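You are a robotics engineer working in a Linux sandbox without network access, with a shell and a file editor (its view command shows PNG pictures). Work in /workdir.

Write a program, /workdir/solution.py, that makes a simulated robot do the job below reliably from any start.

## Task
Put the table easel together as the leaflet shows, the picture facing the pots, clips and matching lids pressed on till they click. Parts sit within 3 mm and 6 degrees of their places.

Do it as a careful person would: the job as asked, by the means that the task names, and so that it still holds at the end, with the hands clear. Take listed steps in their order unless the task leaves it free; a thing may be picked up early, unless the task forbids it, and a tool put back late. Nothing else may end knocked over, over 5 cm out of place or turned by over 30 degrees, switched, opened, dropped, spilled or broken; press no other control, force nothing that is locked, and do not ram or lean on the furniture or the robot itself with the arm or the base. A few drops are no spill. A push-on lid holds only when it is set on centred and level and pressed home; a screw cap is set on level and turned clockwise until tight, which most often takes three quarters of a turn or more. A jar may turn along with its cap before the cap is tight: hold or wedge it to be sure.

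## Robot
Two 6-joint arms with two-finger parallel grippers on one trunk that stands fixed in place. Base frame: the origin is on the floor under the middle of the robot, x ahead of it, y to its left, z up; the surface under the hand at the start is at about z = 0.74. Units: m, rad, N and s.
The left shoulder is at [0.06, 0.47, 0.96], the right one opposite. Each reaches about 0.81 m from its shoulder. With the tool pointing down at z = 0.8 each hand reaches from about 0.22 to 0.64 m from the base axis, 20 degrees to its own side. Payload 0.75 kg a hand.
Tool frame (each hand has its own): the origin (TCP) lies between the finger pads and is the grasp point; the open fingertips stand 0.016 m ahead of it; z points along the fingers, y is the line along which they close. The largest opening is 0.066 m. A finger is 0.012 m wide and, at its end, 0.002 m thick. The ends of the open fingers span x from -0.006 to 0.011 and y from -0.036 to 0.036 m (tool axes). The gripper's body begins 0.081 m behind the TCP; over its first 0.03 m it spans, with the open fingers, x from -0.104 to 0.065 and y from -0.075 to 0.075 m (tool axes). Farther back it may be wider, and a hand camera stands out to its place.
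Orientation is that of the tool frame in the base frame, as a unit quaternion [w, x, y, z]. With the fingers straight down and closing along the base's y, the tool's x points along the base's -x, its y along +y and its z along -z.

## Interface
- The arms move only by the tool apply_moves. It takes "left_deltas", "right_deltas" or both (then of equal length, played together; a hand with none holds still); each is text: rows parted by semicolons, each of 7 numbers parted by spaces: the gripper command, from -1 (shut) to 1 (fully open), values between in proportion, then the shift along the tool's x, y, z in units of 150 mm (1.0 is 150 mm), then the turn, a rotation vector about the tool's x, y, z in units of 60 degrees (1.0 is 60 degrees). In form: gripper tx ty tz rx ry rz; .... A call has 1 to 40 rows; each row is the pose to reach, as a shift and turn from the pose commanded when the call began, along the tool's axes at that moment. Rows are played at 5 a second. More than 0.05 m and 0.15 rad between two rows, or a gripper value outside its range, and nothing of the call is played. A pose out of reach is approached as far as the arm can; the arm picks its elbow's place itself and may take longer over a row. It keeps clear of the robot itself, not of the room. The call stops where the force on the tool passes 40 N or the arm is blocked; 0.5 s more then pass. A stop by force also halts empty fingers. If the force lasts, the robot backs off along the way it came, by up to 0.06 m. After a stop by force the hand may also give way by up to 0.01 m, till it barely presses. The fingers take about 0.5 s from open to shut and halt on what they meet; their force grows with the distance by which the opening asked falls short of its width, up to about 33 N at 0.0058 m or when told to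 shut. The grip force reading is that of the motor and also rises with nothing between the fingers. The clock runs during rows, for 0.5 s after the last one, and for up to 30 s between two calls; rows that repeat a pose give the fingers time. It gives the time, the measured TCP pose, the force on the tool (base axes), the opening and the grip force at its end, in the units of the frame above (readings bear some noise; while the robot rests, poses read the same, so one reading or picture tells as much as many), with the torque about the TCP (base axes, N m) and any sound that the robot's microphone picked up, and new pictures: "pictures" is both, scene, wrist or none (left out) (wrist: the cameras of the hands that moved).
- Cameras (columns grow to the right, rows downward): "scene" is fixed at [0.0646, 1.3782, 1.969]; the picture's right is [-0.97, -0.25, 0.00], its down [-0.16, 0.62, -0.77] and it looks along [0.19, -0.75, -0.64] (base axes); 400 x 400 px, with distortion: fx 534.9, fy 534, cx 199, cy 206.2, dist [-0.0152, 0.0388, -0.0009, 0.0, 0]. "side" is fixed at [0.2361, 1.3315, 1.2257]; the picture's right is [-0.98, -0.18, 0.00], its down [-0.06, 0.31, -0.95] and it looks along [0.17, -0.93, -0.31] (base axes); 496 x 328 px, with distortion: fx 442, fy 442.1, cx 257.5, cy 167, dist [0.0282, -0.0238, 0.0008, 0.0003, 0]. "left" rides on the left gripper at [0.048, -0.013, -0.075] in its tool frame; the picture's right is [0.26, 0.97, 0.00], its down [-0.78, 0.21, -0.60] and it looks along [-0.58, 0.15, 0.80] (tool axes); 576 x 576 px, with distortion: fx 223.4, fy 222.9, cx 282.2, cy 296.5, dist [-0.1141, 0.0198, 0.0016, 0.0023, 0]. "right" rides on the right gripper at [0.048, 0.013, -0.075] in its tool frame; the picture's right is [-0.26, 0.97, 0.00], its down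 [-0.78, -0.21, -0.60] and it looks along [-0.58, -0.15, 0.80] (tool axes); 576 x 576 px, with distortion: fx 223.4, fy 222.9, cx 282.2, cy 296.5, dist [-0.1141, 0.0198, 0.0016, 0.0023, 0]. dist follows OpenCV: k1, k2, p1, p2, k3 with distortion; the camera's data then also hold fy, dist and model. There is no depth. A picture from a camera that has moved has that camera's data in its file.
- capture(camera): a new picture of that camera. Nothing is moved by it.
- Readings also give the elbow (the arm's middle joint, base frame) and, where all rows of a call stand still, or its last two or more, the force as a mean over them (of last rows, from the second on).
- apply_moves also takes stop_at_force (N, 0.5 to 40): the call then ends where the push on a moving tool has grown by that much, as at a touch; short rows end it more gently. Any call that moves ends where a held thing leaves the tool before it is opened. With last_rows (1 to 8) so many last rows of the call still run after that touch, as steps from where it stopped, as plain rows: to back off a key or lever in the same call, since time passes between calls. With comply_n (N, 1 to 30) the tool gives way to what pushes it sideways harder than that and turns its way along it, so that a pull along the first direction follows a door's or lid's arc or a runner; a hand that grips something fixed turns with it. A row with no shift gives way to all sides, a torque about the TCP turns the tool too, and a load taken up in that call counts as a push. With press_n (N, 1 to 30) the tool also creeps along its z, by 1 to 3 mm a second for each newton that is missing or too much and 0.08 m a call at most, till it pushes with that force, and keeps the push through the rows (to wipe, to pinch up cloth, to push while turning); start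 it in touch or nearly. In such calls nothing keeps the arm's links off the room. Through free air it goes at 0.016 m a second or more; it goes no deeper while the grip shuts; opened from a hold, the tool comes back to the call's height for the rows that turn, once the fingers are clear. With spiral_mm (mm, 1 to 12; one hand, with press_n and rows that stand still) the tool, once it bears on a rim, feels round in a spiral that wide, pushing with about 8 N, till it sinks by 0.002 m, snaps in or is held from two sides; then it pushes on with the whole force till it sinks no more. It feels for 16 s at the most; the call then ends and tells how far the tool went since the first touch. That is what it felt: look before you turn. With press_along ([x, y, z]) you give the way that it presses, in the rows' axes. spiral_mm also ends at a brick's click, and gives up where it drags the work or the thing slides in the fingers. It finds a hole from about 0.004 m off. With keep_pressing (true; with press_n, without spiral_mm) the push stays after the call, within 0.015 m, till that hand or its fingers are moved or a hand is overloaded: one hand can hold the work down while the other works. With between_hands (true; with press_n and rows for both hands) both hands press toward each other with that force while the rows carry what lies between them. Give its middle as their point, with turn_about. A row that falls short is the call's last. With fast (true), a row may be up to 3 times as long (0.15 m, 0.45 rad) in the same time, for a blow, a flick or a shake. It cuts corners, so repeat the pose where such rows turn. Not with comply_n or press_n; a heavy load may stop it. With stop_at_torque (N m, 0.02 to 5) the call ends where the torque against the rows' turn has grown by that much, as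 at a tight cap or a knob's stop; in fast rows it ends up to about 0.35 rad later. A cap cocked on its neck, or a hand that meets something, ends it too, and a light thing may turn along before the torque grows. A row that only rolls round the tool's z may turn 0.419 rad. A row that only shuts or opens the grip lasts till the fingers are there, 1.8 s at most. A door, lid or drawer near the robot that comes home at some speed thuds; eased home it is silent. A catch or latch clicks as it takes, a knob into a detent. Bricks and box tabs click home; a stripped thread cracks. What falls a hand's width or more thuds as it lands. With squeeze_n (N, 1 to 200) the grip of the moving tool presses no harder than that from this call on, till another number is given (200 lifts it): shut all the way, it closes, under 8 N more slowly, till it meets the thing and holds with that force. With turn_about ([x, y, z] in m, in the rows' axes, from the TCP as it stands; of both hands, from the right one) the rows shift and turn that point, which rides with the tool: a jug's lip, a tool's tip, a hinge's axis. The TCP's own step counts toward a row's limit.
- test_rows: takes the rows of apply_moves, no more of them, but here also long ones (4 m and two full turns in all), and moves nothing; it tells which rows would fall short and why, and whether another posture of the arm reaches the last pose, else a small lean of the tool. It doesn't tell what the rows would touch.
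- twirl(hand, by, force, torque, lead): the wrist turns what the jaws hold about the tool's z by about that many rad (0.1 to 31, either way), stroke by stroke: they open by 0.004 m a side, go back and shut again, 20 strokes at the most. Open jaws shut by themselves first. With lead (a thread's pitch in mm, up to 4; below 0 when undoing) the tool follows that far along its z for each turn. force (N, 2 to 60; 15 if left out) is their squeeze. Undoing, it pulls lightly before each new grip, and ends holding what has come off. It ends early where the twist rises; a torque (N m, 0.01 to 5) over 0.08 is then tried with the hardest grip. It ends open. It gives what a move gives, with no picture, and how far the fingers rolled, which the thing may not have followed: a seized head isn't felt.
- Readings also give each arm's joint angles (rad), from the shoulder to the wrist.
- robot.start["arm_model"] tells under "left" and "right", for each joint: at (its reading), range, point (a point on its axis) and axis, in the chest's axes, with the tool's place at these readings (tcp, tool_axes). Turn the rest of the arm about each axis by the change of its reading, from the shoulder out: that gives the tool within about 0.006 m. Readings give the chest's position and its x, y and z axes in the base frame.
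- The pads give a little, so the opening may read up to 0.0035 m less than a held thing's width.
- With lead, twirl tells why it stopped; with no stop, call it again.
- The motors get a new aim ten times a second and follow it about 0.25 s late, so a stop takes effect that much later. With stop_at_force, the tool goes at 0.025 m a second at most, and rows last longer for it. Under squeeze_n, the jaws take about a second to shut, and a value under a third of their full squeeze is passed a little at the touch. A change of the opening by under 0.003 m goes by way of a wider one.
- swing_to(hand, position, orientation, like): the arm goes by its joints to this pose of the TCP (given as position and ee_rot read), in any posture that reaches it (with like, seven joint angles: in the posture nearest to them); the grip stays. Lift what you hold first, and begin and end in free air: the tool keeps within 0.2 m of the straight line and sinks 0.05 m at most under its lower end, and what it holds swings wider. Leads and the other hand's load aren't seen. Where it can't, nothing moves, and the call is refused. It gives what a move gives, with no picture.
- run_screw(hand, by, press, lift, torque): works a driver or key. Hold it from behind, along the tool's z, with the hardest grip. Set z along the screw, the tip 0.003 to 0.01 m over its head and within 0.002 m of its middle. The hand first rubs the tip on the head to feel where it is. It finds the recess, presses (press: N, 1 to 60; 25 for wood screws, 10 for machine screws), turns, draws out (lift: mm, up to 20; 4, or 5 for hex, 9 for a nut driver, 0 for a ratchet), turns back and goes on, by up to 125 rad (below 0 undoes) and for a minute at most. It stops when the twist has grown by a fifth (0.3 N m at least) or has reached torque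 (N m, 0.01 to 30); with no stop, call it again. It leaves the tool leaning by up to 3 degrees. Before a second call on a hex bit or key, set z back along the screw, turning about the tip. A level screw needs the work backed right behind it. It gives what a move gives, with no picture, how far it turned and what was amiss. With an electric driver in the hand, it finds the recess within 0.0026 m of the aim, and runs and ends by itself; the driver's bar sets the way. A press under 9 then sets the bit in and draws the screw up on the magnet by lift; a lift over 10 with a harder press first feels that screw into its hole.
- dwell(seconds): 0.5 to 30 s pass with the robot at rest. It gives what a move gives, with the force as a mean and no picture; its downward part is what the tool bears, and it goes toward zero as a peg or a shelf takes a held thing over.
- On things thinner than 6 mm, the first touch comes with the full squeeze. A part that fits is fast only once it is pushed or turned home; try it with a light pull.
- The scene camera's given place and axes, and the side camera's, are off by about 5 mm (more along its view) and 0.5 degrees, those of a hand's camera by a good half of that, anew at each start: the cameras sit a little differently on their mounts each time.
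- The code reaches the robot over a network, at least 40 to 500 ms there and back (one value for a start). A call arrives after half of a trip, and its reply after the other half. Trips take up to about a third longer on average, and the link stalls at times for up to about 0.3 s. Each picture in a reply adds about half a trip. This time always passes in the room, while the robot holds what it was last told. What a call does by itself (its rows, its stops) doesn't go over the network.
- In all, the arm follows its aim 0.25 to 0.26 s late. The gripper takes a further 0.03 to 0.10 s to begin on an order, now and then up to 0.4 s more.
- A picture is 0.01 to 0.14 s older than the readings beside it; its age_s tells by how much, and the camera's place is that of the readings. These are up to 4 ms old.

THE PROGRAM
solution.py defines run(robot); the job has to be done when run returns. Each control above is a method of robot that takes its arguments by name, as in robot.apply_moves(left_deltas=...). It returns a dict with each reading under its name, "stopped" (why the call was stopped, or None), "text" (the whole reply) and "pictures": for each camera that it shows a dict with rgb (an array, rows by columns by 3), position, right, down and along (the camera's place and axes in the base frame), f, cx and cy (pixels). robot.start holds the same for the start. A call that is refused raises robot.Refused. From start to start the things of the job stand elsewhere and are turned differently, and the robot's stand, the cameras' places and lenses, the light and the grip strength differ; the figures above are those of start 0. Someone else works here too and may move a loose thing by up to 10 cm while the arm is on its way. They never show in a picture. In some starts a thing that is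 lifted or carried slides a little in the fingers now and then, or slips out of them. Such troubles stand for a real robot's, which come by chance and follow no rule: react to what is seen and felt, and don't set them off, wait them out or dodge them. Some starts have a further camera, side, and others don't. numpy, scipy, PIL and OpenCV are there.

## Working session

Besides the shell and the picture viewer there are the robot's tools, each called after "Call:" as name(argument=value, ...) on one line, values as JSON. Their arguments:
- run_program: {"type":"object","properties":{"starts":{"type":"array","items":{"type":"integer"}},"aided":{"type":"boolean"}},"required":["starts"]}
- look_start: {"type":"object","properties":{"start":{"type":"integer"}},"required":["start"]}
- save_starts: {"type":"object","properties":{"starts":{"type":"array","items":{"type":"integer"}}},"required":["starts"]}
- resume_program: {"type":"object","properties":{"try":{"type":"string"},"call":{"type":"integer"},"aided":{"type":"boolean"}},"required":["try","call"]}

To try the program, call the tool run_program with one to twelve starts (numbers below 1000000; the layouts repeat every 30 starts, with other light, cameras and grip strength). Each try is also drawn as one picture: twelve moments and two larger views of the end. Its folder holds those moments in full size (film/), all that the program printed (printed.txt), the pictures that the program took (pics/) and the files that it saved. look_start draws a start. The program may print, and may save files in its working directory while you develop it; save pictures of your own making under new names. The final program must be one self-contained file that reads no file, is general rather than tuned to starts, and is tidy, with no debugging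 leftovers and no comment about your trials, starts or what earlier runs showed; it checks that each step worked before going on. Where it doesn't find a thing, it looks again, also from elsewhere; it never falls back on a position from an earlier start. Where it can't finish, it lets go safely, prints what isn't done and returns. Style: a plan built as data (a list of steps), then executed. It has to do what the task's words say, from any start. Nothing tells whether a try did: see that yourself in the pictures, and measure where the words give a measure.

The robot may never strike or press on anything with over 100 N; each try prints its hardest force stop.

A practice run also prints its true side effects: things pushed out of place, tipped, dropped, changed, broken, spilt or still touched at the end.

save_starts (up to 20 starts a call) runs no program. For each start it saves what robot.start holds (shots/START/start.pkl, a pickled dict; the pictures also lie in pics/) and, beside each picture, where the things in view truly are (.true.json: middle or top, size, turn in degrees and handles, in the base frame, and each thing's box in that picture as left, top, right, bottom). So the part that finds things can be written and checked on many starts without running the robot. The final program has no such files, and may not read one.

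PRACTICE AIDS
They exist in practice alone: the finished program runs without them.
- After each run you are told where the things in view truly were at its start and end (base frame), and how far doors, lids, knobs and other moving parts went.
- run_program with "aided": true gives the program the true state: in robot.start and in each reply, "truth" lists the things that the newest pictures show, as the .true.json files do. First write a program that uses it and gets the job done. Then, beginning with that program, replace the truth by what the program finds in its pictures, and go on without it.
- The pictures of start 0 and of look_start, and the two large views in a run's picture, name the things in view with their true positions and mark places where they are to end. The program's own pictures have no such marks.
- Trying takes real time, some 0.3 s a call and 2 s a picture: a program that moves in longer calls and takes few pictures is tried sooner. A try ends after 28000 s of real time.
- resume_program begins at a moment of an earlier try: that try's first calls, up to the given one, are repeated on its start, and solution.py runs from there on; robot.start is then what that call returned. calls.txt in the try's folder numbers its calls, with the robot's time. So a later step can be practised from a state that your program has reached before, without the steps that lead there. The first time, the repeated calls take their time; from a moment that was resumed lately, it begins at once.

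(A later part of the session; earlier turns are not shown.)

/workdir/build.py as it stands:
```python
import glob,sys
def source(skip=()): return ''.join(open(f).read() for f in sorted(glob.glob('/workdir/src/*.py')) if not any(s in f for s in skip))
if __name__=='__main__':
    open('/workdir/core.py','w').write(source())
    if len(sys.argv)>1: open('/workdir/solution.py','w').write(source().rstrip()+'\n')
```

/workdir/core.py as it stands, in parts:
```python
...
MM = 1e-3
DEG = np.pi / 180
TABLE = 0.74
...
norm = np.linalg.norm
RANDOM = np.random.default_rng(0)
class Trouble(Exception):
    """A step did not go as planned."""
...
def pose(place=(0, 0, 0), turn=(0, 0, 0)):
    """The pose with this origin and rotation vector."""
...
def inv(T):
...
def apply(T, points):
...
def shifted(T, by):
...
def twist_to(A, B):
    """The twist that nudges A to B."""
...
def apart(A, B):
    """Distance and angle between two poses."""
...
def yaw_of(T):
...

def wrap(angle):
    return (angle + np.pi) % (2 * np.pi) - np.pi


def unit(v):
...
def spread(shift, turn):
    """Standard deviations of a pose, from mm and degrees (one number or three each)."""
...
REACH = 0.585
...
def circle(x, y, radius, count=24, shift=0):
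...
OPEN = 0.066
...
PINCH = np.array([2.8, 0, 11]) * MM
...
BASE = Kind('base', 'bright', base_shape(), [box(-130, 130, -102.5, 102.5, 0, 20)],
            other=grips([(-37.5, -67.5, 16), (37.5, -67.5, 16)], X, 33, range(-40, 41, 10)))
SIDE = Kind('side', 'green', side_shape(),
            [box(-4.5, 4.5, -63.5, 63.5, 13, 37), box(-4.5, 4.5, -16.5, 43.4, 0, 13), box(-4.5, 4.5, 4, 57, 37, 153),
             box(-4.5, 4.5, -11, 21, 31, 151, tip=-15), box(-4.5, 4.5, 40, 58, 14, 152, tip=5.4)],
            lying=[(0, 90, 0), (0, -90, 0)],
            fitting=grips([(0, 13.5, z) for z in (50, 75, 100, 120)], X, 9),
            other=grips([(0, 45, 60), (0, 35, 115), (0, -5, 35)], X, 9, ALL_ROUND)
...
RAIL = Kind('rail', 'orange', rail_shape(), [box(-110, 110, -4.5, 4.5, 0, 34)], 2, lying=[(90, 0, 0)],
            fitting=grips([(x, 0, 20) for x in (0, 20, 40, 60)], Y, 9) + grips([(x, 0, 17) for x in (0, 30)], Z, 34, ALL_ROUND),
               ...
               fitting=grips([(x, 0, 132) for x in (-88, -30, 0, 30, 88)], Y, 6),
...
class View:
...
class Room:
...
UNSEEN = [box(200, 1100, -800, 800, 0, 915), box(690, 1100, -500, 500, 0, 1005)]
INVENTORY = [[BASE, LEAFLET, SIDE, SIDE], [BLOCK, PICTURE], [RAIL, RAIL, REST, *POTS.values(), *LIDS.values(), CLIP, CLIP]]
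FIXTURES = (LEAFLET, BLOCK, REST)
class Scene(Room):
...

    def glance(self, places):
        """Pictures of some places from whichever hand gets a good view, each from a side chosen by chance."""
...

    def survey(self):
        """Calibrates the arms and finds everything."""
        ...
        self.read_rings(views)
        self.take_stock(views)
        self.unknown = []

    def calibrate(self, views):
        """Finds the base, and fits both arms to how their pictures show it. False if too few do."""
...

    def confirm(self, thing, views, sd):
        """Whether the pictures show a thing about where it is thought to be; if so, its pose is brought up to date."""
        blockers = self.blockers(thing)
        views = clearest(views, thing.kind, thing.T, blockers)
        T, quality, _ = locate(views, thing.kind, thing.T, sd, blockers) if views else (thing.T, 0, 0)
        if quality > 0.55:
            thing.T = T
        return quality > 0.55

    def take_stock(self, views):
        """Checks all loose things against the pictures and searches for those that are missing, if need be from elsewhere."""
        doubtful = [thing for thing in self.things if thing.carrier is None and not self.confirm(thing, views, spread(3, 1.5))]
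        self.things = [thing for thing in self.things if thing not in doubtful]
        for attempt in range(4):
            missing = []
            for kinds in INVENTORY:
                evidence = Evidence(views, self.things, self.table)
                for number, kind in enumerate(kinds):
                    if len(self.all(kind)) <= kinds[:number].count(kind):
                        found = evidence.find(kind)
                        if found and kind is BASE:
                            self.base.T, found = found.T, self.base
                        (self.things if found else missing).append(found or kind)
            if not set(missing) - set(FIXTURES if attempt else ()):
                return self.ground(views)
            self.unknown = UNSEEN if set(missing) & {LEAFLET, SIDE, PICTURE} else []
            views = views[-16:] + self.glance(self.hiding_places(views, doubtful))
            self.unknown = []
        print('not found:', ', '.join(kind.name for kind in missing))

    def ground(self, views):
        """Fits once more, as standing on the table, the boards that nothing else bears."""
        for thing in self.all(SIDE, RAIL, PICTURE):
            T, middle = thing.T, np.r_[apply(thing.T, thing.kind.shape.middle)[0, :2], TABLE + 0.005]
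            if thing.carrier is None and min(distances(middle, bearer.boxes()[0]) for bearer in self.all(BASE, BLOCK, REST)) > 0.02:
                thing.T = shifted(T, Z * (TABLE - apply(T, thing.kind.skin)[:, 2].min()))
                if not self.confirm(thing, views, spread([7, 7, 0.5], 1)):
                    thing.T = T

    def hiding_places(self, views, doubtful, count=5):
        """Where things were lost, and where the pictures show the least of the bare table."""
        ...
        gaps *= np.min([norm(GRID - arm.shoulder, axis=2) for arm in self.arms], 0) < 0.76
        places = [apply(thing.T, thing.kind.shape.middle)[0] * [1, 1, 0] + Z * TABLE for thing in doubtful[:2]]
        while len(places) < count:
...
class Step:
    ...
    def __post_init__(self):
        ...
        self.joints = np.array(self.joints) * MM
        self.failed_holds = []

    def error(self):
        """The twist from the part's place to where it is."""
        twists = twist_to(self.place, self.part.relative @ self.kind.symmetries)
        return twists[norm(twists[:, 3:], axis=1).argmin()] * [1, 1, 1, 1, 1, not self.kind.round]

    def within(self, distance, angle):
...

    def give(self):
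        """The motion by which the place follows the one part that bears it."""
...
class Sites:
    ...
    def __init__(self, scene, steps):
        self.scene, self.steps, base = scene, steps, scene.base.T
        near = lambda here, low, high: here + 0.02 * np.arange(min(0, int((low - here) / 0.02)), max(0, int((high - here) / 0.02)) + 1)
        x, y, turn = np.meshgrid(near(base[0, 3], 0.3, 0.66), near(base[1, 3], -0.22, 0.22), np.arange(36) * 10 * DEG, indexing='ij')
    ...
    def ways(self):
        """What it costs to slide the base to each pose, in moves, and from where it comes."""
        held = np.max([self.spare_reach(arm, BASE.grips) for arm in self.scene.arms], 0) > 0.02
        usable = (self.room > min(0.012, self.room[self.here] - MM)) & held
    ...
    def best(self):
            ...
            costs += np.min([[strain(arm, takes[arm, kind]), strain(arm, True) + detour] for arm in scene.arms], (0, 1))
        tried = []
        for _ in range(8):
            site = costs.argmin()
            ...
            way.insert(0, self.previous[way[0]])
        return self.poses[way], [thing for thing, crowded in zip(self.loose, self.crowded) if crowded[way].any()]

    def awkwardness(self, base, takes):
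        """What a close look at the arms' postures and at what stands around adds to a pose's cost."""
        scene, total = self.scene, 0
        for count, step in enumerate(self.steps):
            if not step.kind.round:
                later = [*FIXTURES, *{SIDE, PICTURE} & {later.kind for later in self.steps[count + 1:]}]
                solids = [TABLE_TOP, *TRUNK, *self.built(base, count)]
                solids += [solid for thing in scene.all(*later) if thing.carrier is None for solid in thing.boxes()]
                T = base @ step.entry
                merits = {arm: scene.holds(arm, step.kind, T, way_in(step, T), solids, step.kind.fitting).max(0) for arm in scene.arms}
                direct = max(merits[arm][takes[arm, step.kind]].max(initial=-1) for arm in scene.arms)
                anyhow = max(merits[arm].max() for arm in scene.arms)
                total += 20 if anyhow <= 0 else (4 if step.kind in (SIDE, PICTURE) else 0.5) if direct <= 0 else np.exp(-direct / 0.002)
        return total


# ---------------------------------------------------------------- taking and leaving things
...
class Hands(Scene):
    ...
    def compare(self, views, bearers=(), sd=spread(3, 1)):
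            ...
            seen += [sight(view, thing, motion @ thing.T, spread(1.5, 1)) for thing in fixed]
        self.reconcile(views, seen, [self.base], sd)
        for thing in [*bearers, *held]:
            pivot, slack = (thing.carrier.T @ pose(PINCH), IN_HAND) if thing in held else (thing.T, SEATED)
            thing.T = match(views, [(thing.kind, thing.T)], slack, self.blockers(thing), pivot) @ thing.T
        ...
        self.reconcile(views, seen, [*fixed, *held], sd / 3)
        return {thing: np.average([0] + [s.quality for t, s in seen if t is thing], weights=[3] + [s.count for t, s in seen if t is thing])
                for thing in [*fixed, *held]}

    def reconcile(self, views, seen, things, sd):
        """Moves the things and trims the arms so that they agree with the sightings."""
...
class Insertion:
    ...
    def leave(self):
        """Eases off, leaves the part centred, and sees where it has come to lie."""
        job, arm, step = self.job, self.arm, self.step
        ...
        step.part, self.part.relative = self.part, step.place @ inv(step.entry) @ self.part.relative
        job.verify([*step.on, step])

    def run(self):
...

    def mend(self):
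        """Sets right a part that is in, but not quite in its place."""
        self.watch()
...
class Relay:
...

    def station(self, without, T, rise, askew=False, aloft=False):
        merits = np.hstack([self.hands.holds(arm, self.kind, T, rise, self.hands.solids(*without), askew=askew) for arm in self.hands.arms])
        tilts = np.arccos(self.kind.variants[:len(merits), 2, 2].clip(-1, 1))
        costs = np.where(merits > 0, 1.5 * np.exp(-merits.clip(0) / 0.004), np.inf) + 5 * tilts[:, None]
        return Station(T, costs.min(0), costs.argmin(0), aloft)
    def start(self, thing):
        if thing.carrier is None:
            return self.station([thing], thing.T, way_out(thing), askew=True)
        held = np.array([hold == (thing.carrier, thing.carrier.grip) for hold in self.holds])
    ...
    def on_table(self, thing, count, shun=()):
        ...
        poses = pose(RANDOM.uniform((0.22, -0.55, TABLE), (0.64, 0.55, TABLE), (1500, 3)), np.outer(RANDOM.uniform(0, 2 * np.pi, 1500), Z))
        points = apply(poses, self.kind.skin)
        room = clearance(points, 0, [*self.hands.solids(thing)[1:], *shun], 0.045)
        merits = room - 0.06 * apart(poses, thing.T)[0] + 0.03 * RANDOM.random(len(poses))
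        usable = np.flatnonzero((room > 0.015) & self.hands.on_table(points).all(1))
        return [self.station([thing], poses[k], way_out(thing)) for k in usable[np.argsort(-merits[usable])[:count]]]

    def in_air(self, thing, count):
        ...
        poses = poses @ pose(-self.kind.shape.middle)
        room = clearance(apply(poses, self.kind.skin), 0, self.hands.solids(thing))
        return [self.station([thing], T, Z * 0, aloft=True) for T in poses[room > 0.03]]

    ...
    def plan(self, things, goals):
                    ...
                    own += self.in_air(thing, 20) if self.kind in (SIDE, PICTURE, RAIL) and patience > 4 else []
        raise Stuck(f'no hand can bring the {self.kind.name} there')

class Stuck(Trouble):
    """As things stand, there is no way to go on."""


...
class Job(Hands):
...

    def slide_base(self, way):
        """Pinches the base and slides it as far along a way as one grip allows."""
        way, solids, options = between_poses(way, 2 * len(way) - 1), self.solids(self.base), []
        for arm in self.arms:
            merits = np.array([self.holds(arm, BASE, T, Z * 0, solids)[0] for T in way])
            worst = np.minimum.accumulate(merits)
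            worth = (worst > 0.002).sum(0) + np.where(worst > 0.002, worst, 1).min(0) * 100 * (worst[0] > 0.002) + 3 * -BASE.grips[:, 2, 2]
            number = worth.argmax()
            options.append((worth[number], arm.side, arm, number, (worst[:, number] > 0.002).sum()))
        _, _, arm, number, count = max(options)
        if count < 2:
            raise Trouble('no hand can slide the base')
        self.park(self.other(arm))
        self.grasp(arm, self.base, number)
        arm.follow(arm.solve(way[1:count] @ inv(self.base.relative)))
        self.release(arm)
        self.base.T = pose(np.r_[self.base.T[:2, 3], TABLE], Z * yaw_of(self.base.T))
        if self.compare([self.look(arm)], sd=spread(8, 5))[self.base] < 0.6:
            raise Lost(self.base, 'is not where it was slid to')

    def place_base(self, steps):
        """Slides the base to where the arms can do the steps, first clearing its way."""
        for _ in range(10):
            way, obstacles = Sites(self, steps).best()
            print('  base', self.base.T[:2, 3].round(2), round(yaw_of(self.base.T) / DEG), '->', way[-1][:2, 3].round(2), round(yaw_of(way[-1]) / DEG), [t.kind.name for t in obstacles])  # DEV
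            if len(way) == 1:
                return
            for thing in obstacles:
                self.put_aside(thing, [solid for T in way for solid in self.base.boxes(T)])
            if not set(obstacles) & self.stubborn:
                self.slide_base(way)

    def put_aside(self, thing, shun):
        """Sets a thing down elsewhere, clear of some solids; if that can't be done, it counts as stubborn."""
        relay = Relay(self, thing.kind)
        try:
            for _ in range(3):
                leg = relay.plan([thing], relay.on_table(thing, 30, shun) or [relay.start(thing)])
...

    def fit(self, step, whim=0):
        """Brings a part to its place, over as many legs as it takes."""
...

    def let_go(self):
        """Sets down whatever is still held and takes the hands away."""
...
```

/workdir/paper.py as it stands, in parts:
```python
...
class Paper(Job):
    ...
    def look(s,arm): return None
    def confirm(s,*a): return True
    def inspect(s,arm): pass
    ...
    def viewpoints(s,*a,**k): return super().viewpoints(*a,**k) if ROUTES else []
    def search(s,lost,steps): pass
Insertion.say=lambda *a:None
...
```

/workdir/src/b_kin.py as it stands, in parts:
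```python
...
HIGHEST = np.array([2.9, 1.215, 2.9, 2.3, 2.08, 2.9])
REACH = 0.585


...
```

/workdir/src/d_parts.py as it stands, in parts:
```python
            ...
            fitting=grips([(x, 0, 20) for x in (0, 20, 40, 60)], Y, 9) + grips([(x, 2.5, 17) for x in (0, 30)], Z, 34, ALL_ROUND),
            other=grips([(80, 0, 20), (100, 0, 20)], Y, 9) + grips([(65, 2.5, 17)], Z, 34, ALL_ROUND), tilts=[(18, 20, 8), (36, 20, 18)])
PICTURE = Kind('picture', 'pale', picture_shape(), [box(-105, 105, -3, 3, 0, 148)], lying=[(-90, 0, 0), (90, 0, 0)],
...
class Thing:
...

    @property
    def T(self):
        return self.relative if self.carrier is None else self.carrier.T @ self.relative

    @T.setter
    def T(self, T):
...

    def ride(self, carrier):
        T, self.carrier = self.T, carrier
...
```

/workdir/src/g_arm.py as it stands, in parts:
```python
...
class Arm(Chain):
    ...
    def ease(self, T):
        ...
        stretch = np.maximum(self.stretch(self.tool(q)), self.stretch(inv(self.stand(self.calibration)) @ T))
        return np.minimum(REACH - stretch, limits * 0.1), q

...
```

```bash
cd /workdir && export OMP_NUM_THREADS=1 && python3 - <<'EOF'
from ed import *
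rep('i_scene',"INVENTORY = [[BASE, LEAFLET, SIDE, SIDE],","INVENTORY = [[LEAFLET, SIDE, SIDE],")
between('i_scene','    def glance(','    def survey','''    def peer(self, place, size=0.04):
        """Brings a free hand to where it has a good view of a place, from a side chosen by chance. Returns its arm, if it did."""
        side = unit(RANDOM.normal(size=3) * [1, 1, 0] + Z * 1.5)
        arm = max(self.arms, key=lambda arm: arm.side * place[1] + RANDOM.normal() * 0.06 - bool(arm.load))
        self.park(self.other(arm))
        arm.opening = OPEN
        points = place + np.insert(circle(0, 0, size, 8), 2, 0.02, axis=1)
        if self.visit(arm, self.viewpoints(arm, points, size + np.array([0.17, 0.24, 0.33]), liking=lambda sight: sight @ side)):
            return arm

    def glance(self, places, size=0.04):
        arms = (self.peer(place, size) for place in places)
        return [self.look(arm) for arm in arms if arm]

''')
between('i_scene','    def confirm(','    def ground','''    def confirm(self, thing, views, sd):
        """Whether the pictures show a thing about where it is thought to be; if so, its pose is brought up to date."""
        blockers = self.blockers(thing)
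        views = clearest(views, thing.kind, thing.T, blockers)
        T, quality, _ = locate(views, thing.kind, thing.T, sd, blockers) if views else (thing.T, 0, 0)
        if quality > 0.55:
            thing.T = T
        return quality > 0.55

    def gone(self, thing, views):
        """Whether the pictures show a thing's place well, but not the thing."""
        views = [view for view in views if len(view.outline(thing.kind.shape, thing.T, self.blockers(thing))[0]) > 40]
        return bool(views) and not self.confirm(thing, views, spread(4, 2))

    def take_stock(self, views, lost=()):
        """Checks the loose things against the pictures and searches for those that are missing, if need be from elsewhere."""
        lost = [*lost, *[thing for thing in self.things if thing.carrier is None and thing is not self.base and self.gone(thing, views)]]
        self.things = [thing for thing in self.things if thing not in lost]
        for attempt in range(4):
            if attempt:
                views = views[-16:] + self.glance(self.hiding_places(views, lost))
            missing = []
            for kinds in INVENTORY:
                evidence = Evidence(views, self.things, self.table)
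                for number, kind in enumerate(kinds):
                    if len(self.all(kind)) <= kinds[:number].count(kind):
                        found = evidence.find(kind)
                        (self.things if found else missing).append(found or kind)
            if not set(missing) - set(FIXTURES if attempt else ()):
                break
            self.unknown = UNSEEN if set(missing) & {LEAFLET, SIDE, PICTURE} else self.unknown
        self.things += [thing for thing in lost if thing.kind in FIXTURES and thing.kind in missing]
        self.unknown = []
        self.ground(views)

    def search(self, lost):
        """Looks for a thing, beginning round where it was last seen, and keeping clear of where it may be."""
        riders = [thing for thing in self.things if thing.carrier is lost]
        place, radius = middle_of(lost) * [1, 1, 0] + Z * TABLE, lost.kind.shape.radius
        height = 0.2 if riders else 0.02 + lost.kind.shape.high[2]
        self.unknown = [(pose(place), Z * height, radius + 0.1)]
        views = self.glance([place] * 3, radius)
        if lost is not self.base:
            return self.take_stock(views, [lost])
        found = Evidence(views, [thing for thing in self.things if thing not in [lost, *riders]], self.table).find(BASE, riders)
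        lost.T = level(found.T) if found else lost.T
        self.unknown = []
        self.take_stock(views)

''')
rep('i_scene',"""        self.take_stock(views)
        self.unknown = []

    def calibrate""","""        self.take_stock(views)

    def calibrate""")
rep('i_scene',"np.r_[apply(thing.T, thing.kind.shape.middle)[0, :2], TABLE + 0.005]","np.r_[middle_of(thing)[:2], TABLE + 0.005]")
rep('i_scene',"def hiding_places(self, views, doubtful, count=5):","def hiding_places(self, views, lost, count=5):")
rep('i_scene',"[apply(thing.T, thing.kind.shape.middle)[0] * [1, 1, 0] + Z * TABLE for thing in doubtful[:2]]","[middle_of(thing) * [1, 1, 0] + Z * TABLE for thing in lost[:2]]")
rep('i_scene',"middle_of(lost)","lost.middle"); rep('i_scene',"middle_of(thing)","thing.middle",0)
rep('d_parts',"""    def ride(self, carrier):""","""    @property
    def middle(self):
        return apply(self.T, self.kind.shape.middle)[0]

    def ride(self, carrier):""")
rep('a_pose',"def wrap(angle):\n    return (angle + np.pi) % (2 * np.pi) - np.pi\n",'def level(T):\n    """The like pose, flat on the table."""\n    return pose(np.r_[T[:2, 3], TABLE], Z * yaw_of(T))\n')
# compare: keep the pose of a bearer that hardly shows
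rep('k_hand',"""        self.reconcile(views, seen, [self.base], sd)
        for thing in""","""        self.reconcile(views, seen, [self.base], sd)
        before = {thing: thing.relative for thing in [*bearers, *held]}
        for thing in""")
between('k_hand',"        return {thing: np.average(","    def reconcile","""        quality = {thing: np.average([0] + [s.quality for t, s in seen if t is thing], weights=[3] + [s.count for t, s in seen if t is thing])
                   for thing in [*fixed, *held]}
        for thing, relative in before.items():
            thing.relative = thing.relative if quality[thing] > 0.45 else relative
        return quality

""")
# plan
rep('j_plan',"""    def error(self):
        \"\"\"The twist from the part's place to where it is.\"\"\"
        twists = twist_to(self.place, self.part.relative @ self.kind.symmetries)
        return twists[norm(twists[:, 3:], axis=1).argmin()] * [1, 1, 1, 1, 1, not self.kind.round]
""","""    def home(self):
        \"\"\"The place, turned the same way round as the part.\"\"\"
        homes = self.place @ self.kind.symmetries
        return homes[apart(homes, self.part.relative)[1].argmin()]

    def error(self):
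        \"\"\"The twist from the part's place to where it is.\"\"\"
        return twist_to(self.home(), self.part.relative) * [1, 1, 1, 1, 1, not self.kind.round]
""")
rep('j_plan',"        self.failed_holds = []\n","        self.failed_holds, self.refits = [], 0\n")
rep('j_plan',"""        tried = []
        for _ in range(8):""","""        for thing in scene.stubborn & set(scene.things):
            toward = min((arm.shoulder - thing.middle for arm in scene.arms), key=norm)
            reaching = thing.middle + np.outer(np.linspace(0, 0.4, 6), toward)
            costs += 8 * (cdist(self.poses[:, :2, 3], reaching[:, :2]).min(1) < 0.2) * (thing.carrier is None)
        tried = []
        for _ in range(8):""")
rep('j_plan',"""        return self.poses[way], [thing for thing, crowded in zip(self.loose, self.crowded) if crowded[way].any()]
""","""        return self.poses[way], [thing for thing, crowded in zip(self.loose, self.crowded)
                                 if crowded[way].any() or self.cut_off(thing, self.poses[way[-1]])]

    def around(self, count, *without):
        \"\"\"The solids of what still stands on the table at a step, apart from the easel.\"\"\"
        kinds = [*FIXTURES, *[step.kind for step in self.steps[count:]]]
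        things = [thing for thing in self.scene.all(*kinds) if thing.carrier is None and thing not in without]
        return [TABLE_TOP, *TRUNK, *[solid for thing in things for solid in thing.boxes()]]

    def cut_off(self, thing, base):
        \"\"\"Whether the easel, built at a pose, will be in the way of taking a thing when its turn has come.\"\"\"
        count = max(count * (step.kind is thing.kind) for count, step in enumerate(self.steps))
        merit = lambda solids: max(self.scene.holds(arm, thing.kind, thing.T, way_out(thing), solids, askew=True).max() for arm in self.scene.arms)
        if norm(thing.middle - base[:3, 3]) > 0.4:
            return False
        least = merit(self.around(count, thing) + self.built(base, count))
        return least < 0.003 and least < 0.7 * merit(self.around(count, thing))
""")
rep('j_plan',"""                later = [*FIXTURES, *{SIDE, PICTURE} & {later.kind for later in self.steps[count + 1:]}]
                solids = [TABLE_TOP, *TRUNK, *self.built(base, count)]
                solids += [solid for thing in scene.all(*later) if thing.carrier is None for solid in thing.boxes()]
""","""                solids = self.built(base, count) + self.around(count + 1, *self.loose)
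""")
rep('j_plan',"held = np.max([self.spare_reach(arm, BASE.grips) for arm in self.scene.arms], 0) > 0.02",
 "grips = BASE.grips[BASE.fitting | all(thing.carrier is not self.scene.base for thing in self.scene.things)]\n        held = np.max([self.spare_reach(arm, grips) for arm in self.scene.arms if not arm.load], 0) > 0.02")
rep('j_plan',"""        self.scene, self.steps, base = scene, steps, scene.base.T
""","""        self.scene, self.steps, base = scene, [step for step in steps if step.part is None], scene.base.T
""")
# relay
rep('k_relay',"""    def station(self, without, T, rise, askew=False, aloft=False):
        merits = np.hstack([self.hands.holds(arm, self.kind, T, rise, self.hands.solids(*without), askew=askew) for arm in self.hands.arms])
        tilts = np.arccos(self.kind.variants[:len(merits), 2, 2].clip(-1, 1))
""","""    def station(self, solids, T, rise, askew=False, aloft=False):
        merits = np.hstack([self.hands.holds(arm, self.kind, T, rise, solids, askew=askew) for arm in self.hands.arms])
        in_slot = self.kind is RAIL and T[2, 3] > TABLE + 0.008  # where tilting it would lever at the slot
        tilts = np.arccos(self.kind.variants[:len(merits), 2, 2].clip(-1, 1)) * (5 if in_slot else 1)
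""")
rep('k_relay',"self.station([thing], thing.T, way_out(thing), askew=True)","self.station(self.hands.solids(thing), thing.T, way_out(thing), askew=True)")
rep('k_relay',"""        points = apply(poses, self.kind.skin)
        room = clearance(points, 0, [*self.hands.solids(thing)[1:], *shun], 0.045)
""","""        points, solids = apply(poses, self.kind.skin), [*self.hands.solids(thing), *shun]
        room = clearance(points, 0, solids[1:], 0.045)
""")
rep('k_relay',"self.station([thing], poses[k], way_out(thing))","self.station(solids, poses[k], way_out(thing))")
rep('k_relay',"""        room = clearance(apply(poses, self.kind.skin), 0, self.hands.solids(thing))
        return [self.station([thing], T, Z * 0, aloft=True) for T in poses[room > 0.03]]""","""        solids = self.hands.solids(thing)
        return [self.station(solids, T, Z * 0, aloft=True) for T in poses[clearance(apply(poses, self.kind.skin), 0, solids) > 0.03]]""")
rep('k_relay',"raise Stuck(f'no hand can bring the {self.kind.name} there')","raise Stuck(things[RANDOM.integers(len(things))])")
rep('k_relay','''    """As things stand, there is no way to go on."""
''','''    """As things stand, there is no way to move a thing."""

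    def __init__(self, thing):
        super().__init__(f'no hand can bring the {thing.kind.name} there')
        self.thing = thing
''')
# insertion
rep('k_insert',"        job.verify([*step.on, step])\n","")
between('k_insert',"\n    def mend(self)",None,"\n\n")
rep('k_insert','"""Eases off, leaves the part centred, and sees where it has come to lie."""','"""Eases off and leaves the part centred."""')
# job
between('l_job',"    def slide_base","    def put_aside",'''    def slide_base(self, way):
        """Pinches the base and slides it as far along a way as one grip allows."""
        riders = [thing for thing in self.things if thing.carrier is self.base]
        way, options = between_poses(way, 2 * len(way) - 1), []
        solids = [self.solids(self.base, *riders) + [solid for thing in riders for solid in thing.boxes(T @ thing.relative)] for T in way]
        for arm in [arm for arm in self.arms if not arm.load]:
            worst = np.minimum.accumulate([self.holds(arm, BASE, T, Z * 0, around)[0] for T, around in zip(way, solids)])
            counts = (worst > 0.002).sum(0)
            worth = counts * np.where(BASE.fitting, 1, 0.4) + np.where(worst > 0.002, worst, 1).min(0) * 100 - 3 * BASE.grips[:, 2, 2]
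            number = np.where(counts > 1, worth, -9).argmax()
            options.append((worth[number] * (counts[number] > 1), arm.side, arm, number, counts[number]))
        _, _, arm, number, count = max(options)
        if count < 2:
            raise Trouble('no hand can slide the base')
        print('  slide', arm.name, BASE.fitting[number], count, 'of', len(way))  # DEV
        self.park(self.other(arm))
        self.grasp(arm, self.base, number)
        arm.follow(arm.solve(way[1:count] @ inv(self.base.relative)))
        self.release(arm)
        self.base.T = level(self.base.T)
        if self.compare([self.look(arm)], sd=spread(8, 5))[self.base] < 0.6:
            raise Lost(self.base, 'is not where it was slid to')

    def place_base(self, steps):
        """Slides the base to where the arms can do the steps, first clearing its way."""
        for _ in range(10):
            sites = Sites(self, steps)
            way, obstacles = sites.best()
            print('  base', self.base.T[:2, 3].round(2), round(yaw_of(self.base.T) / DEG), '->', way[-1][:2, 3].round(2), round(yaw_of(way[-1]) / DEG), [t.kind.name for t in obstacles])  # DEV
            for thing in obstacles:
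                self.put_aside(thing, [solid for T in way for solid in self.base.boxes(T)] + sites.built(way[-1], len(steps)))
            if not set(obstacles) & self.stubborn:
                if len(way) == 1:
                    return
                self.slide_base(way)

''')
between('l_job',"    def fit(self","    def let_go",'''    def fit(self, step):
        """Brings a part to its place, over as many legs as it takes."""
        for _ in range(5):
            relay, T = Relay(self, step.kind, 0.5 * self.setbacks), self.base.T @ step.give() @ step.entry
            loose = [thing for thing in self.all(step.kind) if thing.carrier is None]
            over_base = [thing for thing in loose if distances(np.r_[thing.middle[:2], TABLE], self.base.boxes()[0]) < 0.001]
            things = [arm.load for arm in self.arms if arm.load] or over_base or loose
            if not things:
                raise Lost(Thing(step.kind, T), 'is nowhere to be seen')
            goal = relay.station(self.solids(*things), T, way_in(step, T))
            goal.costs += np.where(np.tile(step.kind.fitting, 2), [3 * step.failed_holds.count(hold) for hold in relay.holds], np.inf)
            leg = relay.plan(things, [goal])
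            self.carry_out(leg)
            if leg.last:
                return Insertion(self, leg.arm, step, step.entry @ inv(T) @ leg.T).run()
        raise Trouble(f'the {step.name} does not get to its place')

    def verify(self, step):
        """Measures how a step's part has come to lie, if need be from elsewhere, and notes whether that is its place."""
        part, parts = step.part, [other.part for other in [*step.on, step]]
        for attempt in range(3):
            if attempt:
                self.peer(part.middle, part.kind.shape.radius / 2)
            views, fits = [self.look(arm) for arm in self.arms], []
            for part.relative in (step.home(), part.relative):
                fits.append((self.compare(views, parts)[part], len(fits), part.relative))
                if fits[-1][0] > 0.85:
                    break
            quality, _, part.relative = max(fits)
            print('    left', *[(other.error() / spread(1, 1)).round(1) for other in [*step.on, step]], [round(fit[0], 2) for fit in fits])  # DEV
            step.done = quality > 0.55 and (step.within(5, 10) if step.clicks else step.within(2.7, 5.8))
            if step.done:
                return
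        if quality < 0.55:
            raise Lost(step.undo(), 'is not in its place')

    def do(self, step):
        """Fits a part. If it is off its place it is fitted anew, but a small error is not chased for ever."""
        print(step.name)  # DEV
        if step.part is None:
            self.fit(step)
        self.verify(step)
        if not step.done and not (step.refits > 1 and step.within(5, 10)):
            step.refits += 1
            step.undo()
            raise Trouble(f'the {step.name} is not quite in its place')
        self.ck(step.name)  # DEV

    def recover(self, trouble, steps):
        """Gets the hands clear after something went wrong, and finds out again where things are if need be."""
        try:
            for arm in self.arms:
                self.check_grip(arm)
        except Lost as lost:
            print(lost)
            trouble = lost
        for arm in self.arms:
            self.back_off(arm)
        if isinstance(trouble, Lost):
            self.search(trouble.thing)
        elif isinstance(trouble, Stuck):
            self.make_room(trouble.thing, steps)
        elif self.setbacks % 3 == 1:
            self.take_stock(self.sweep())

    def make_room(self, thing, steps):
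        """By turns: takes a closer look at a thing that no hand can move, moves the easel, and clears its neighbour away."""
        neighbours = [other for other in self.all(RAIL, CLIP, *POTS.values(), *LIDS.values()) if other.carrier is None and other is not thing]
        gaps = [clearance(apply(thing.T, thing.kind.skin)[None], 0, other.boxes(), 0.08)[0] for other in neighbours]
        if self.setbacks % 3 == 0 and thing.carrier is None:
            self.search(thing)
        elif self.setbacks % 3 == 2 and thing.carrier is None and min(gaps, default=1) < 0.08:
            self.put_aside(neighbours[np.argmin(gaps)], [(pose(thing.middle), Z * 0.01, thing.kind.shape.radius + 0.08)])
        else:
            self.place_base(steps)

    def work(self, steps):
        """Does the steps in their order, each again and again until it has worked."""
        for task, subject in [(self.place_base, steps), *[(self.do, step) for step in steps]]:
            for self.setbacks in range(9):
                try:
                    task(subject)
                    break
                except (Trouble, self.robot.Refused) as trouble:
                    print(trouble)
                    self.ck('trouble')  # DEV
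                    try:
                        self.recover(trouble, steps)
                    except (Trouble, self.robot.Refused) as more:
                        print(more)
                    self.unknown = []
            else:
                return

''')
rep('j_plan',"""    def give(self):""","""    def undo(self):
        \"\"\"Counts the part as loose again, and returns it.\"\"\"
        part, self.part, self.done = self.part, None, False
        part.ride(None)
        return part

    def give(self):""")
rep('paper.py',"    def search(s,lost,steps): pass","    def search(s,lost): pass\n    def sweep(s): return []\n    def take_stock(s,*a): pass")
EOF
python3 build.py && (timeout 570 python3 paper.py 2 10 16 18 23 26 > o1.txt 2>&1 & timeout 570 python3 paper.py 0 1 4 7 20 21 25 11 > o2.txt 2>&1; wait); grep -h '#####\|Error' o1.txt o2.txt;  grep -v '^    left \[' o1.txt | grep -v 'leg.*\(lid\|clip\|pot\).* True None' | cut -c1-150 | grep '^  \|^=\|no \|#'
```

```text
##### 2 not done [] 24s
##### 10 not done [] 18s
##### 16 not done ['lower rail', 'picture', 'left clip', 'right clip', 'yellow pot', 'red pot', 'brown pot', 'yellow lid', 'red lid', 'brown lid'] 28s
##### 18 not done [] 25s
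##### 23 not done [] 17s
##### 26 not done [] 18s
##### 0 not done [] 13s
##### 1 not done [] 14s
##### 4 not done [] 12s
##### 7 not done [] 31s
##### 20 not done [] 27s
##### 21 not done [] 31s
##### 25 not done [] 13s
##### 11 not done [] 15s
===== 2
  base [ 0.6  -0.04] -101 -> [ 0.44 -0.02] -11 ['clip', 'yellow lid']
  slide right True 31 of 31
  base [ 0.44 -0.02] -11 -> [ 0.44 -0.02] -11 []
  leg side [ 0.59 -0.34  0.76] right [ 0. 13. 50.] lean 30 variant 0 [0.36 0.02 0.75] True None
  leg side [ 0.57 -0.28  0.76] right [  0.  14. 120.] lean 40 variant 0 [ 0.54 -0.01  0.75] True None
  leg rail [0.54 0.17 0.74] left [ 0.  3. 17.] lean 90 variant 0 [0.46 0.04 0.88] True None
  leg rail [0.47 0.34 0.74] left [40.  0. 20.] lean 60 variant 0 [ 0.45 -0.02  1.  ] False 15
  leg rail [ 0.45 -0.02  1.  ] right [ 0.  0. 20.] lean 20 variant 0 [ 0.44 -0.03  0.76] True None
  leg picture [0.67 0.29 0.75] left [-30.   0. 132.] lean 60 variant 0 [ 0.44 -0.02  0.78] True None
##### 2 not done [] 24s
===== 10
  base [0.52 0.08] 176 -> [0.36 0.02] 6 []
  slide left True 23 of 35
  base [0.44 0.06] 66 -> [0.36 0.02] 6 []
  slide left True 13 of 13
  base [0.36 0.02] 6 -> [0.36 0.02] 6 []
  leg side [ 0.58 -0.25  0.76] right [ 0. 13. 50.] lean 30 variant 0 [0.27 0.04 0.75] True None
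  leg side [ 0.58 -0.18  0.76] right [ 0. 14. 50.] lean 40 variant 0 [0.45 0.05 0.75] True None
  leg rail [0.3  0.24 0.74] left [ 0.  0. 20.] lean 0 variant 0 [0.35 0.08 0.88] True None
  leg rail [0.63 0.31 0.74] left [80.  0. 20.] lean 40 variant 0 [0.52 0.2  0.74] False None
  leg rail [0.52 0.2  0.74] left [ 0.  0. 20.] lean 10 variant 1 [0.36 0.   0.76] True None
  leg picture [0.58 0.36 0.75] left [  0.   0. 132.] lean 0 variant 0 [0.36 0.01 0.78] True None
##### 10 not done [] 18s
===== 16
  base [ 0.45 -0.07] -89 -> [0.37 0.05] -39 ['rail', 'rail']
  leg rail [0.31 0.12 0.74] left [ 0.  0. 20.] lean 0 variant 0 [0.33 0.38 0.74] True None
  base [ 0.45 -0.07] -89 -> [0.37 0.05] -39 []
  slide right True 13 of 13
  base [0.37 0.05] -39 -> [0.37 0.05] -39 []
  leg side [ 0.5  -0.34  0.76] right [ 0. 14. 50.] lean 40 variant 0 [0.32 0.13 0.75] True None
  leg side [ 0.52 -0.27  0.76] right [ 0. 13. 50.] lean 30 variant 0 [0.46 0.01 0.75] True None
  leg rail [0.33 0.38 0.74] left [ 0.  0. 20.] lean 0 variant 0 [0.41 0.1  0.88] True None
no hand can bring the rail there
no hand can bring the rail there
  base [0.37 0.05] -39 -> [0.37 0.05] -39 []
no hand can bring the rail there
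no hand can bring the rail there
no hand can bring the rail there
  base [0.37 0.05] -39 -> [0.37 0.05] -39 []
no hand can bring the rail there
no hand can bring the rail there
no hand can bring the rail there
  base [0.37 0.05] -39 -> [0.37 0.05] -39 []
no hand can bring the rail there
##### 16 not done ['lower rail', 'picture', 'left clip', 'right clip', 'yellow pot', 'red pot', 'brown pot', 'yellow lid', 'red lid', 'brown lid'] 28s
===== 18
  base [ 0.57 -0.02] 97 -> [0.45 0.02] -13 ['clip', 'rail', 'rail', 'red pot']
  leg rail [0.34 0.23 0.74] left [ 0.  0. 20.] lean 10 variant 1 [0.46 0.4  0.74] True None
  leg rail [0.37 0.19 0.74] left [ 0.  0. 20.] lean 0 variant 0 [0.49 0.49 0.74] True None
  slide left False 17 of 23
  base [ 0.47 -0.  ] 17 -> [0.43 0.02] -3 []
  slide right True 5 of 5
  base [0.43 0.02] -3 -> [0.43 0.02] -3 []
  leg side [ 0.65 -0.3   0.76] right [ 0. 13. 50.] lean 30 variant 0 [0.34 0.05 0.75] True None
  leg side [ 0.66 -0.23  0.76] right [ 0. 14. 75.] lean 60 variant 0 [0.52 0.04 0.75] True None
  leg rail [0.46 0.4  0.74] left [ 0.  0. 20.] lean 10 variant 1 [0.44 0.08 0.88] True None
  leg rail [0.49 0.49 0.74] left [ 0.  0. 20.] lean 20 variant 0 [0.43 0.01 0.76] True None
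  leg picture [0.69 0.28 0.75] left [  0.   0. 132.] lean 50 variant 0 [0.43 0.02 0.78] True None
  leg clip [ 0.35 -0.2   0.74] right [ 0.  0. 20.] lean 0 variant 0 [ 0.36 -0.15  0.74] False None
##### 18 not done [] 25s
===== 23
  base [0.42 0.1 ] 173 -> [0.38 0.08] -37 ['red pot']
  slide left True 31 of 31
  base [0.38 0.08] -37 -> [0.38 0.08] -37 []
  leg side [ 0.49 -0.22  0.76] right [ 0. 14. 50.] lean 40 variant 0 [0.33 0.16 0.75] True None
  leg side [ 0.49 -0.29  0.76] right [ 0. 14. 75.] lean 40 variant 0 [0.47 0.05 0.75] True None
  leg rail [0.26 0.45 0.74] left [ 0.  0. 20.] lean 10 variant 0 [0.42 0.13 0.88] True None
  leg rail [0.62 0.3  0.74] left [ 0.  0. 20.] lean 20 variant 1 [0.37 0.07 0.76] True None
  leg picture [0.49 0.38 0.75] left [  0.   0. 132.] lean 0 variant 0 [0.38 0.08 0.78] True None
##### 23 not done [] 17s
===== 26
  base [ 0.43 -0.08] -93 -> [ 0.33 -0.08] -103 ['yellow pot']
  slide right True 11 of 11
  base [ 0.33 -0.08] -103 -> [ 0.33 -0.08] -103 []
  leg side [ 0.52 -0.36  0.76] right [ 0. 14. 75.] lean 20 variant 0 [ 0.37 -0.    0.75] True None
  leg side [ 0.53 -0.43  0.76] right [ 0. 13. 75.] lean 0 variant 0 [ 0.33 -0.18  0.75] True None
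  leg rail [0.42 0.32 0.74] left [ 0.  3. 17.] lean 90 variant 0 [ 0.38 -0.1   0.88] True None
  leg rail [0.5  0.23 0.75] left [80.  0. 20.] lean 40 variant 1 [0.34 0.3  0.74] False None
  leg rail [0.34 0.3  0.74] left [ 0.  0. 20.] lean 10 variant 0 [ 0.31 -0.08  0.76] True None
  leg picture [0.55 0.23 0.75] left [  0.   0. 132.] lean 40 variant 0 [ 0.32 -0.08  0.78] True None
  leg clip [0.35 0.19 0.74] left [ 0.  0. 20.] lean 0 variant 1 [0.3  0.14 0.74] False None
##### 26 not done [] 18s
```

```bash
cd /workdir && export OMP_NUM_THREADS=1 && cat > t1.py <<'EOF'
from dev import *
np.set_printoptions(linewidth=200,suppress=True,precision=3)
j=restore('scenes/16.pkl',cls=Job); j.stubborn=set(); th=[t for t in j.all(RAIL) if t.T[0,3]>.6][0]; k=RAIL; a=j.arms[1]
P=apply(k.grips,PINCH[None])[:,0]; lean=np.arccos(-k.grips[:,2,2].clip(-1,1))/DEG
print(th.T[:3,3],[ (t.kind.name,t.middle.round(2)) for t in j.things if norm(t.middle-th.middle)<.3])
for label,solids in [('table',[TABLE_TOP]),('all',j.solids(th))]+[('without '+o.kind.name,j.solids(th,o)) for o in j.things if norm(o.middle-th.middle)<.3 and o is not th]:
    m=j.holds(a,k,th.T,way_out(th),solids,askew=True); print(label,(m>0).sum(1), m.max(1))
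    if label=='all':
        for s,g in zip(*np.nonzero(m>0)): print('    ',s,P[g]/MM,lean[g].round(),m[s,g].round(4))
EOF
python3 t1.py
```

```text
[0.658 0.126 0.74 ] [('clip', array([0.63, 0.29, 0.76])), ('brown pot', array([ 0.6 , -0.16,  0.76])), ('base', array([ 0.45, -0.07,  0.75])), ('rail', array([0.66, 0.13, 0.76])), ('picture', array([0.57, 0.28, 0.83])), ('slotted rest', array([0.52, 0.27, 0.75])), ('leaflet', array([ 0.8 , -0.  ,  0.87]))]
table [ 0  0  0  0  0  0  0 77 39  0] [-0.007 -0.004 -0.056 -0.01  -0.015 -0.059 -0.055  0.002  0.002 -0.058]
all [0 0 0 0 0 0 0 0 0 0] [-0.007 -0.004 -0.056 -0.01  -0.015 -0.059 -0.055 -0.001 -0.    -0.058]
without clip [0 0 0 0 0 0 0 0 0 0] [-0.007 -0.004 -0.056 -0.01  -0.015 -0.059 -0.055 -0.001 -0.    -0.058]
without brown pot [0 0 0 0 0 0 0 0 0 0] [-0.007 -0.004 -0.056 -0.01  -0.015 -0.059 -0.055 -0.001 -0.    -0.058]
without base [0 0 0 0 0 0 0 0 0 0] [-0.007 -0.004 -0.056 -0.01  -0.015 -0.059 -0.055 -0.001 -0.    -0.058]
without picture [ 0  0  0  0  0  0  0 68 37  0] [-0.007 -0.004 -0.056 -0.01  -0.015 -0.059 -0.055  0.002  0.002 -0.058]
without slotted rest [0 0 0 0 0 0 0 0 0 0] [-0.007 -0.004 -0.056 -0.01  -0.015 -0.059 -0.055 -0.001 -0.    -0.058]
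without leaflet [0 0 0 0 0 0 0 0 0 0] [-0.007 -0.004 -0.056 -0.01  -0.015 -0.059 -0.055 -0.001 -0.    -0.058]
```

View /workdir/shots/16/pics/000_scene.png

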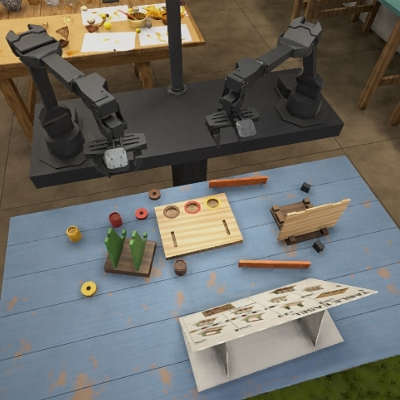

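```bash
cd /workdir && export OMP_NUM_THREADS=1 && python3 - <<'EOF'
from ed import *
rep('g_arm',"        return np.minimum(REACH - stretch, limits * 0.1), q","        return np.minimum(np.maximum(REACH - stretch, (UTMOST_REACH - stretch) / 5), limits * 0.1), q")
rep('b_kin',"REACH = 0.585\n","REACH, UTMOST_REACH = 0.585, 0.598  # from shoulder to wrist\n")
rep('k_relay',"1.5 * np.exp(-merits.clip(0) / 0.004), np.inf)","1.5 * np.exp(-merits.clip(0) / 0.004) + 2 * np.exp(-merits.clip(0) / 0.0008), np.inf)")
rep('d_parts',"tilts=[(18, 20, 8), (36, 20, 18)]","tilts=[(18, 20, 8), (27, 20, 13), (36, 20, 18)]")
EOF
python3 build.py && python3 t1.py | head -30 && python3 paper.py 16 | grep -v '^    left \[' | cut -c1-150 | grep '^  \|^=\|no \|#' | head -20
```

```text
[0.658 0.126 0.74 ] [('clip', array([0.63, 0.29, 0.76])), ('brown pot', array([ 0.6 , -0.16,  0.76])), ('base', array([ 0.45, -0.07,  0.75])), ('rail', array([0.66, 0.13, 0.76])), ('picture', array([0.57, 0.28, 0.83])), ('slotted rest', array([0.52, 0.27, 0.75])), ('leaflet', array([ 0.8 , -0.  ,  0.87]))]
table [ 0  0  0  0  0  0  0 52 10  0  0 79 46  0] [-0.007 -0.004 -0.013 -0.004 -0.008 -0.013 -0.015  0.005  0.001 -0.015 -0.016  0.002  0.002 -0.016]
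all [0 0 0 0 0 0 0 0 0 0 0 0 2 0] [-0.007 -0.004 -0.013 -0.004 -0.008 -0.013 -0.015 -0.001 -0.    -0.015 -0.016 -0.001  0.001 -0.016]
     12 [80.  0. 20.] 10.0 0.0009
     12 [100.   0.  20.] 20.0 0.0002
without clip [0 0 0 0 0 0 0 0 0 0 0 0 2 0] [-0.007 -0.004 -0.013 -0.004 -0.008 -0.013 -0.015 -0.001 -0.    -0.015 -0.016 -0.001  0.001 -0.016]
without brown pot [0 0 0 0 0 0 0 0 0 0 0 0 2 0] [-0.007 -0.004 -0.013 -0.004 -0.008 -0.013 -0.015 -0.001 -0.    -0.015 -0.016 -0.001  0.001 -0.016]
without base [0 0 0 0 0 0 0 0 0 0 0 0 2 0] [-0.007 -0.004 -0.013 -0.004 -0.008 -0.013 -0.015 -0.001 -0.    -0.015 -0.016 -0.001  0.001 -0.016]
without picture [ 0  0  0  0  0  0  0 51 10  0  0 70 44  0] [-0.007 -0.004 -0.013 -0.004 -0.008 -0.013 -0.015  0.005  0.001 -0.015 -0.016  0.002  0.002 -0.016]
without slotted rest [0 0 0 0 0 0 0 0 0 0 0 0 2 0] [-0.007 -0.004 -0.013 -0.004 -0.008 -0.013 -0.015 -0.001 -0.    -0.015 -0.016 -0.001  0.001 -0.016]
without leaflet [0 0 0 0 0 0 0 0 0 0 0 0 2 0] [-0.007 -0.004 -0.013 -0.004 -0.008 -0.013 -0.015 -0.001 -0.    -0.015 -0.016 -0.001  0.001 -0.016]
===== 16
  base [ 0.45 -0.07] -89 -> [0.37 0.05] -39 ['rail', 'rail']
  leg rail [0.31 0.12 0.74] left [ 0.  0. 20.] lean 0 variant 0 [0.32 0.47 0.74] True None
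  leg rail [0.66 0.13 0.74] left [80.  0. 20.] lean 10 variant 12 [0.55 0.51 0.74] True None
  slide right True 13 of 13
  base [0.37 0.05] -39 -> [0.37 0.05] -39 []
  leg side [ 0.5  -0.34  0.76] right [ 0. 14. 50.] lean 40 variant 0 [0.32 0.13 0.75] True None
  leg side [ 0.52 -0.27  0.76] right [ 0. 13. 50.] lean 30 variant 0 [0.46 0.01 0.75] True None
  leg rail [0.32 0.47 0.74] left [ 0.  0. 20.] lean 0 variant 0 [0.41 0.1  0.88] True None
  leg rail [0.55 0.51 0.74] left [ 0.  0. 20.] lean 0 variant 1 [0.36 0.04 0.76] True None
  leg picture [0.57 0.28 0.75] left [  0.   0. 132.] lean 20 variant 0 [0.37 0.05 0.78] True None
  leg clip [0.39 0.36 0.74] left [ 0.  0. 20.] lean 0 variant 0 [0.34 0.11 0.91] True None
  leg clip [0.63 0.29 0.74] left [ 0.  0. 20.] lean 20 variant 1 [0.44 0.04 0.91] True None
  leg yellow pot [ 0.4  -0.48  0.74] right [ 0.  0. 25.] lean 0 variant 1 [0.27 0.04 0.75] True None
  leg red pot [ 0.37 -0.34  0.74] right [ 0.  0. 25.] lean 0 variant 0 [ 0.33 -0.    0.75] True None
  leg brown pot [ 0.6  -0.16  0.74] right [ 0.  0. 25.] lean 20 variant 17 [ 0.39 -0.05  0.75] True None
  leg yellow lid [ 0.6  -0.44  0.74] right [0. 0. 8.] lean 0 variant 19 [0.27 0.04 0.78] True None
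  leg red lid [ 0.36 -0.25  0.74] right [0. 0. 8.] lean 0 variant 1 [ 0.33 -0.    0.78] True None
  leg brown lid [ 0.28 -0.19  0.74] right [0. 0. 8.] lean 0 variant 4 [ 0.39 -0.05  0.78] True None
##### 16 not done [] 30s
```

```bash
cd /workdir && export OMP_NUM_THREADS=1 && cat > t1.py <<'EOF'
from dev import *
np.set_printoptions(linewidth=200,suppress=True,precision=3)
j=restore('scenes/16.pkl',cls=Job); j.stubborn=set(); th=[t for t in j.all(RAIL) if t.T[0,3]>.6][0]; k=RAIL; a=j.arms[1]; pic=j.all(PICTURE)[0]
P=apply(k.grips,PINCH[None])[:,0]; lean=np.arccos(-k.grips[:,2,2].clip(-1,1))/DEG
for s in (3,4,7,8,11,12):
  for g in range(len(k.grips)):
    if P[g][0]>.07 and k.widths[g]<.01:
        tool=th.T@k.variants[s]@k.grips[g]; tools=np.array([tool,tool@pose(-Z*BACK/2),tool@pose(-Z*BACK),shifted(tool,Z*.04)]); e,q=a.ease(tools)
        if e.min()>-.004:
            c,r=a.balls(q,.009+k.gapes[s]); d=distances(c,pic.boxes()[0])-r; i=np.unravel_index(d.argmin(),d.shape)
            if d.min()>-.012: print(s,P[g][0],lean[g].round(),g%2,'pinch',apply(tool,PINCH[None])[0],'ease',e,'pic %.3f'%d.min(),i[0],apply(inv(tools[i[0]]),c[i][None])[0],r[i[1]])
EOF
python3 t1.py
```

```text
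7 0.08 30.0 0 pinch [0.679 0.203 0.76 ] ease [0.002 0.012 0.023 0.003] pic -0.006 0 [ 0.019  0.035 -0.23 ] 0.042
7 0.08 30.0 1 pinch [0.679 0.203 0.76 ] ease [0.003 0.013 0.024 0.003] pic -0.008 2 [-0.008 -0.06  -0.092] 0.014
7 0.1 20.0 0 pinch [0.684 0.223 0.76 ] ease [0.007 0.021 0.031 0.008] pic -0.012 2 [ 0.008  0.06  -0.092] 0.014
7 0.1 30.0 0 pinch [0.684 0.223 0.76 ] ease [0.002 0.01  0.021 0.003] pic -0.004 0 [ 0.02   0.035 -0.229] 0.042
7 0.1 30.0 1 pinch [0.684 0.223 0.76 ] ease [0.003 0.012 0.023 0.003] pic -0.003 2 [-0.021 -0.075 -0.078] 0.0
12 0.08 10.0 0 pinch [0.637 0.049 0.76 ] ease [0.002 0.014 0.029 0.002] pic 0.008 2 [ 0.05  -0.014 -0.093] 0.019
12 0.1 20.0 0 pinch [0.632 0.029 0.76 ] ease [0.001 0.016 0.025 0.002] pic 0.001 2 [ 0.05  -0.014 -0.093] 0.019
```

```bash
cd /workdir && export OMP_NUM_THREADS=1 && cat > t1.py <<'EOF'
from dev import *
np.set_printoptions(linewidth=200,suppress=True,precision=4)
j=restore('scenes/16.pkl',cls=Job); j.stubborn=set(); th=[t for t in j.all(RAIL) if t.T[0,3]>.6][0]; a=j.arms[1]
for ang,pz in [(36,20),(36,24),(45,24),(45,27),(54,27)]:
  for z in (pz,):
    for gape in (10,14,18,24):
        k=Kind('rail','orange',rail_shape(),RAIL.boxes,2,fitting=grips([(x,0,pz) for x in (60,80,100)],Y,9),tilts=[(ang,z,gape)])
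        m=j.holds(a,k,th.T,way_out(th),j.solids(th),askew=True); print(ang,pz,z,gape,(m>0).sum(),m.max().round(4),j.holds(a,k,th.T,way_out(th),[TABLE_TOP],askew=True).max().round(4))
EOF
python3 t1.py
```

```text
36 20 20 10 2 0.0009 0.0048
36 20 20 14 2 0.0009 0.0037
36 20 20 18 2 0.0009 0.0025
36 20 20 24 1 0.0001 0.0007
36 24 24 10 2 0.0009 0.0088
36 24 24 14 2 0.0009 0.0077
36 24 24 18 2 0.0009 0.0065
36 24 24 24 2 0.0009 0.0047
45 24 24 10 4 0.0044 0.0062
45 24 24 14 4 0.0044 0.0054
45 24 24 18 4 0.0044 0.0045
45 24 24 24 4 0.0024 0.0024
45 27 27 10 4 0.0047 0.0062
45 27 27 14 4 0.0047 0.0084
45 27 27 18 4 0.0047 0.0069
45 27 27 24 4 0.0047 0.0053
54 27 27 10 1 0.0007 0.0007
54 27 27 14 1 0.0042 0.0042
54 27 27 18 1 0.0059 0.0059
54 27 27 24 1 0.0035 0.0035
```

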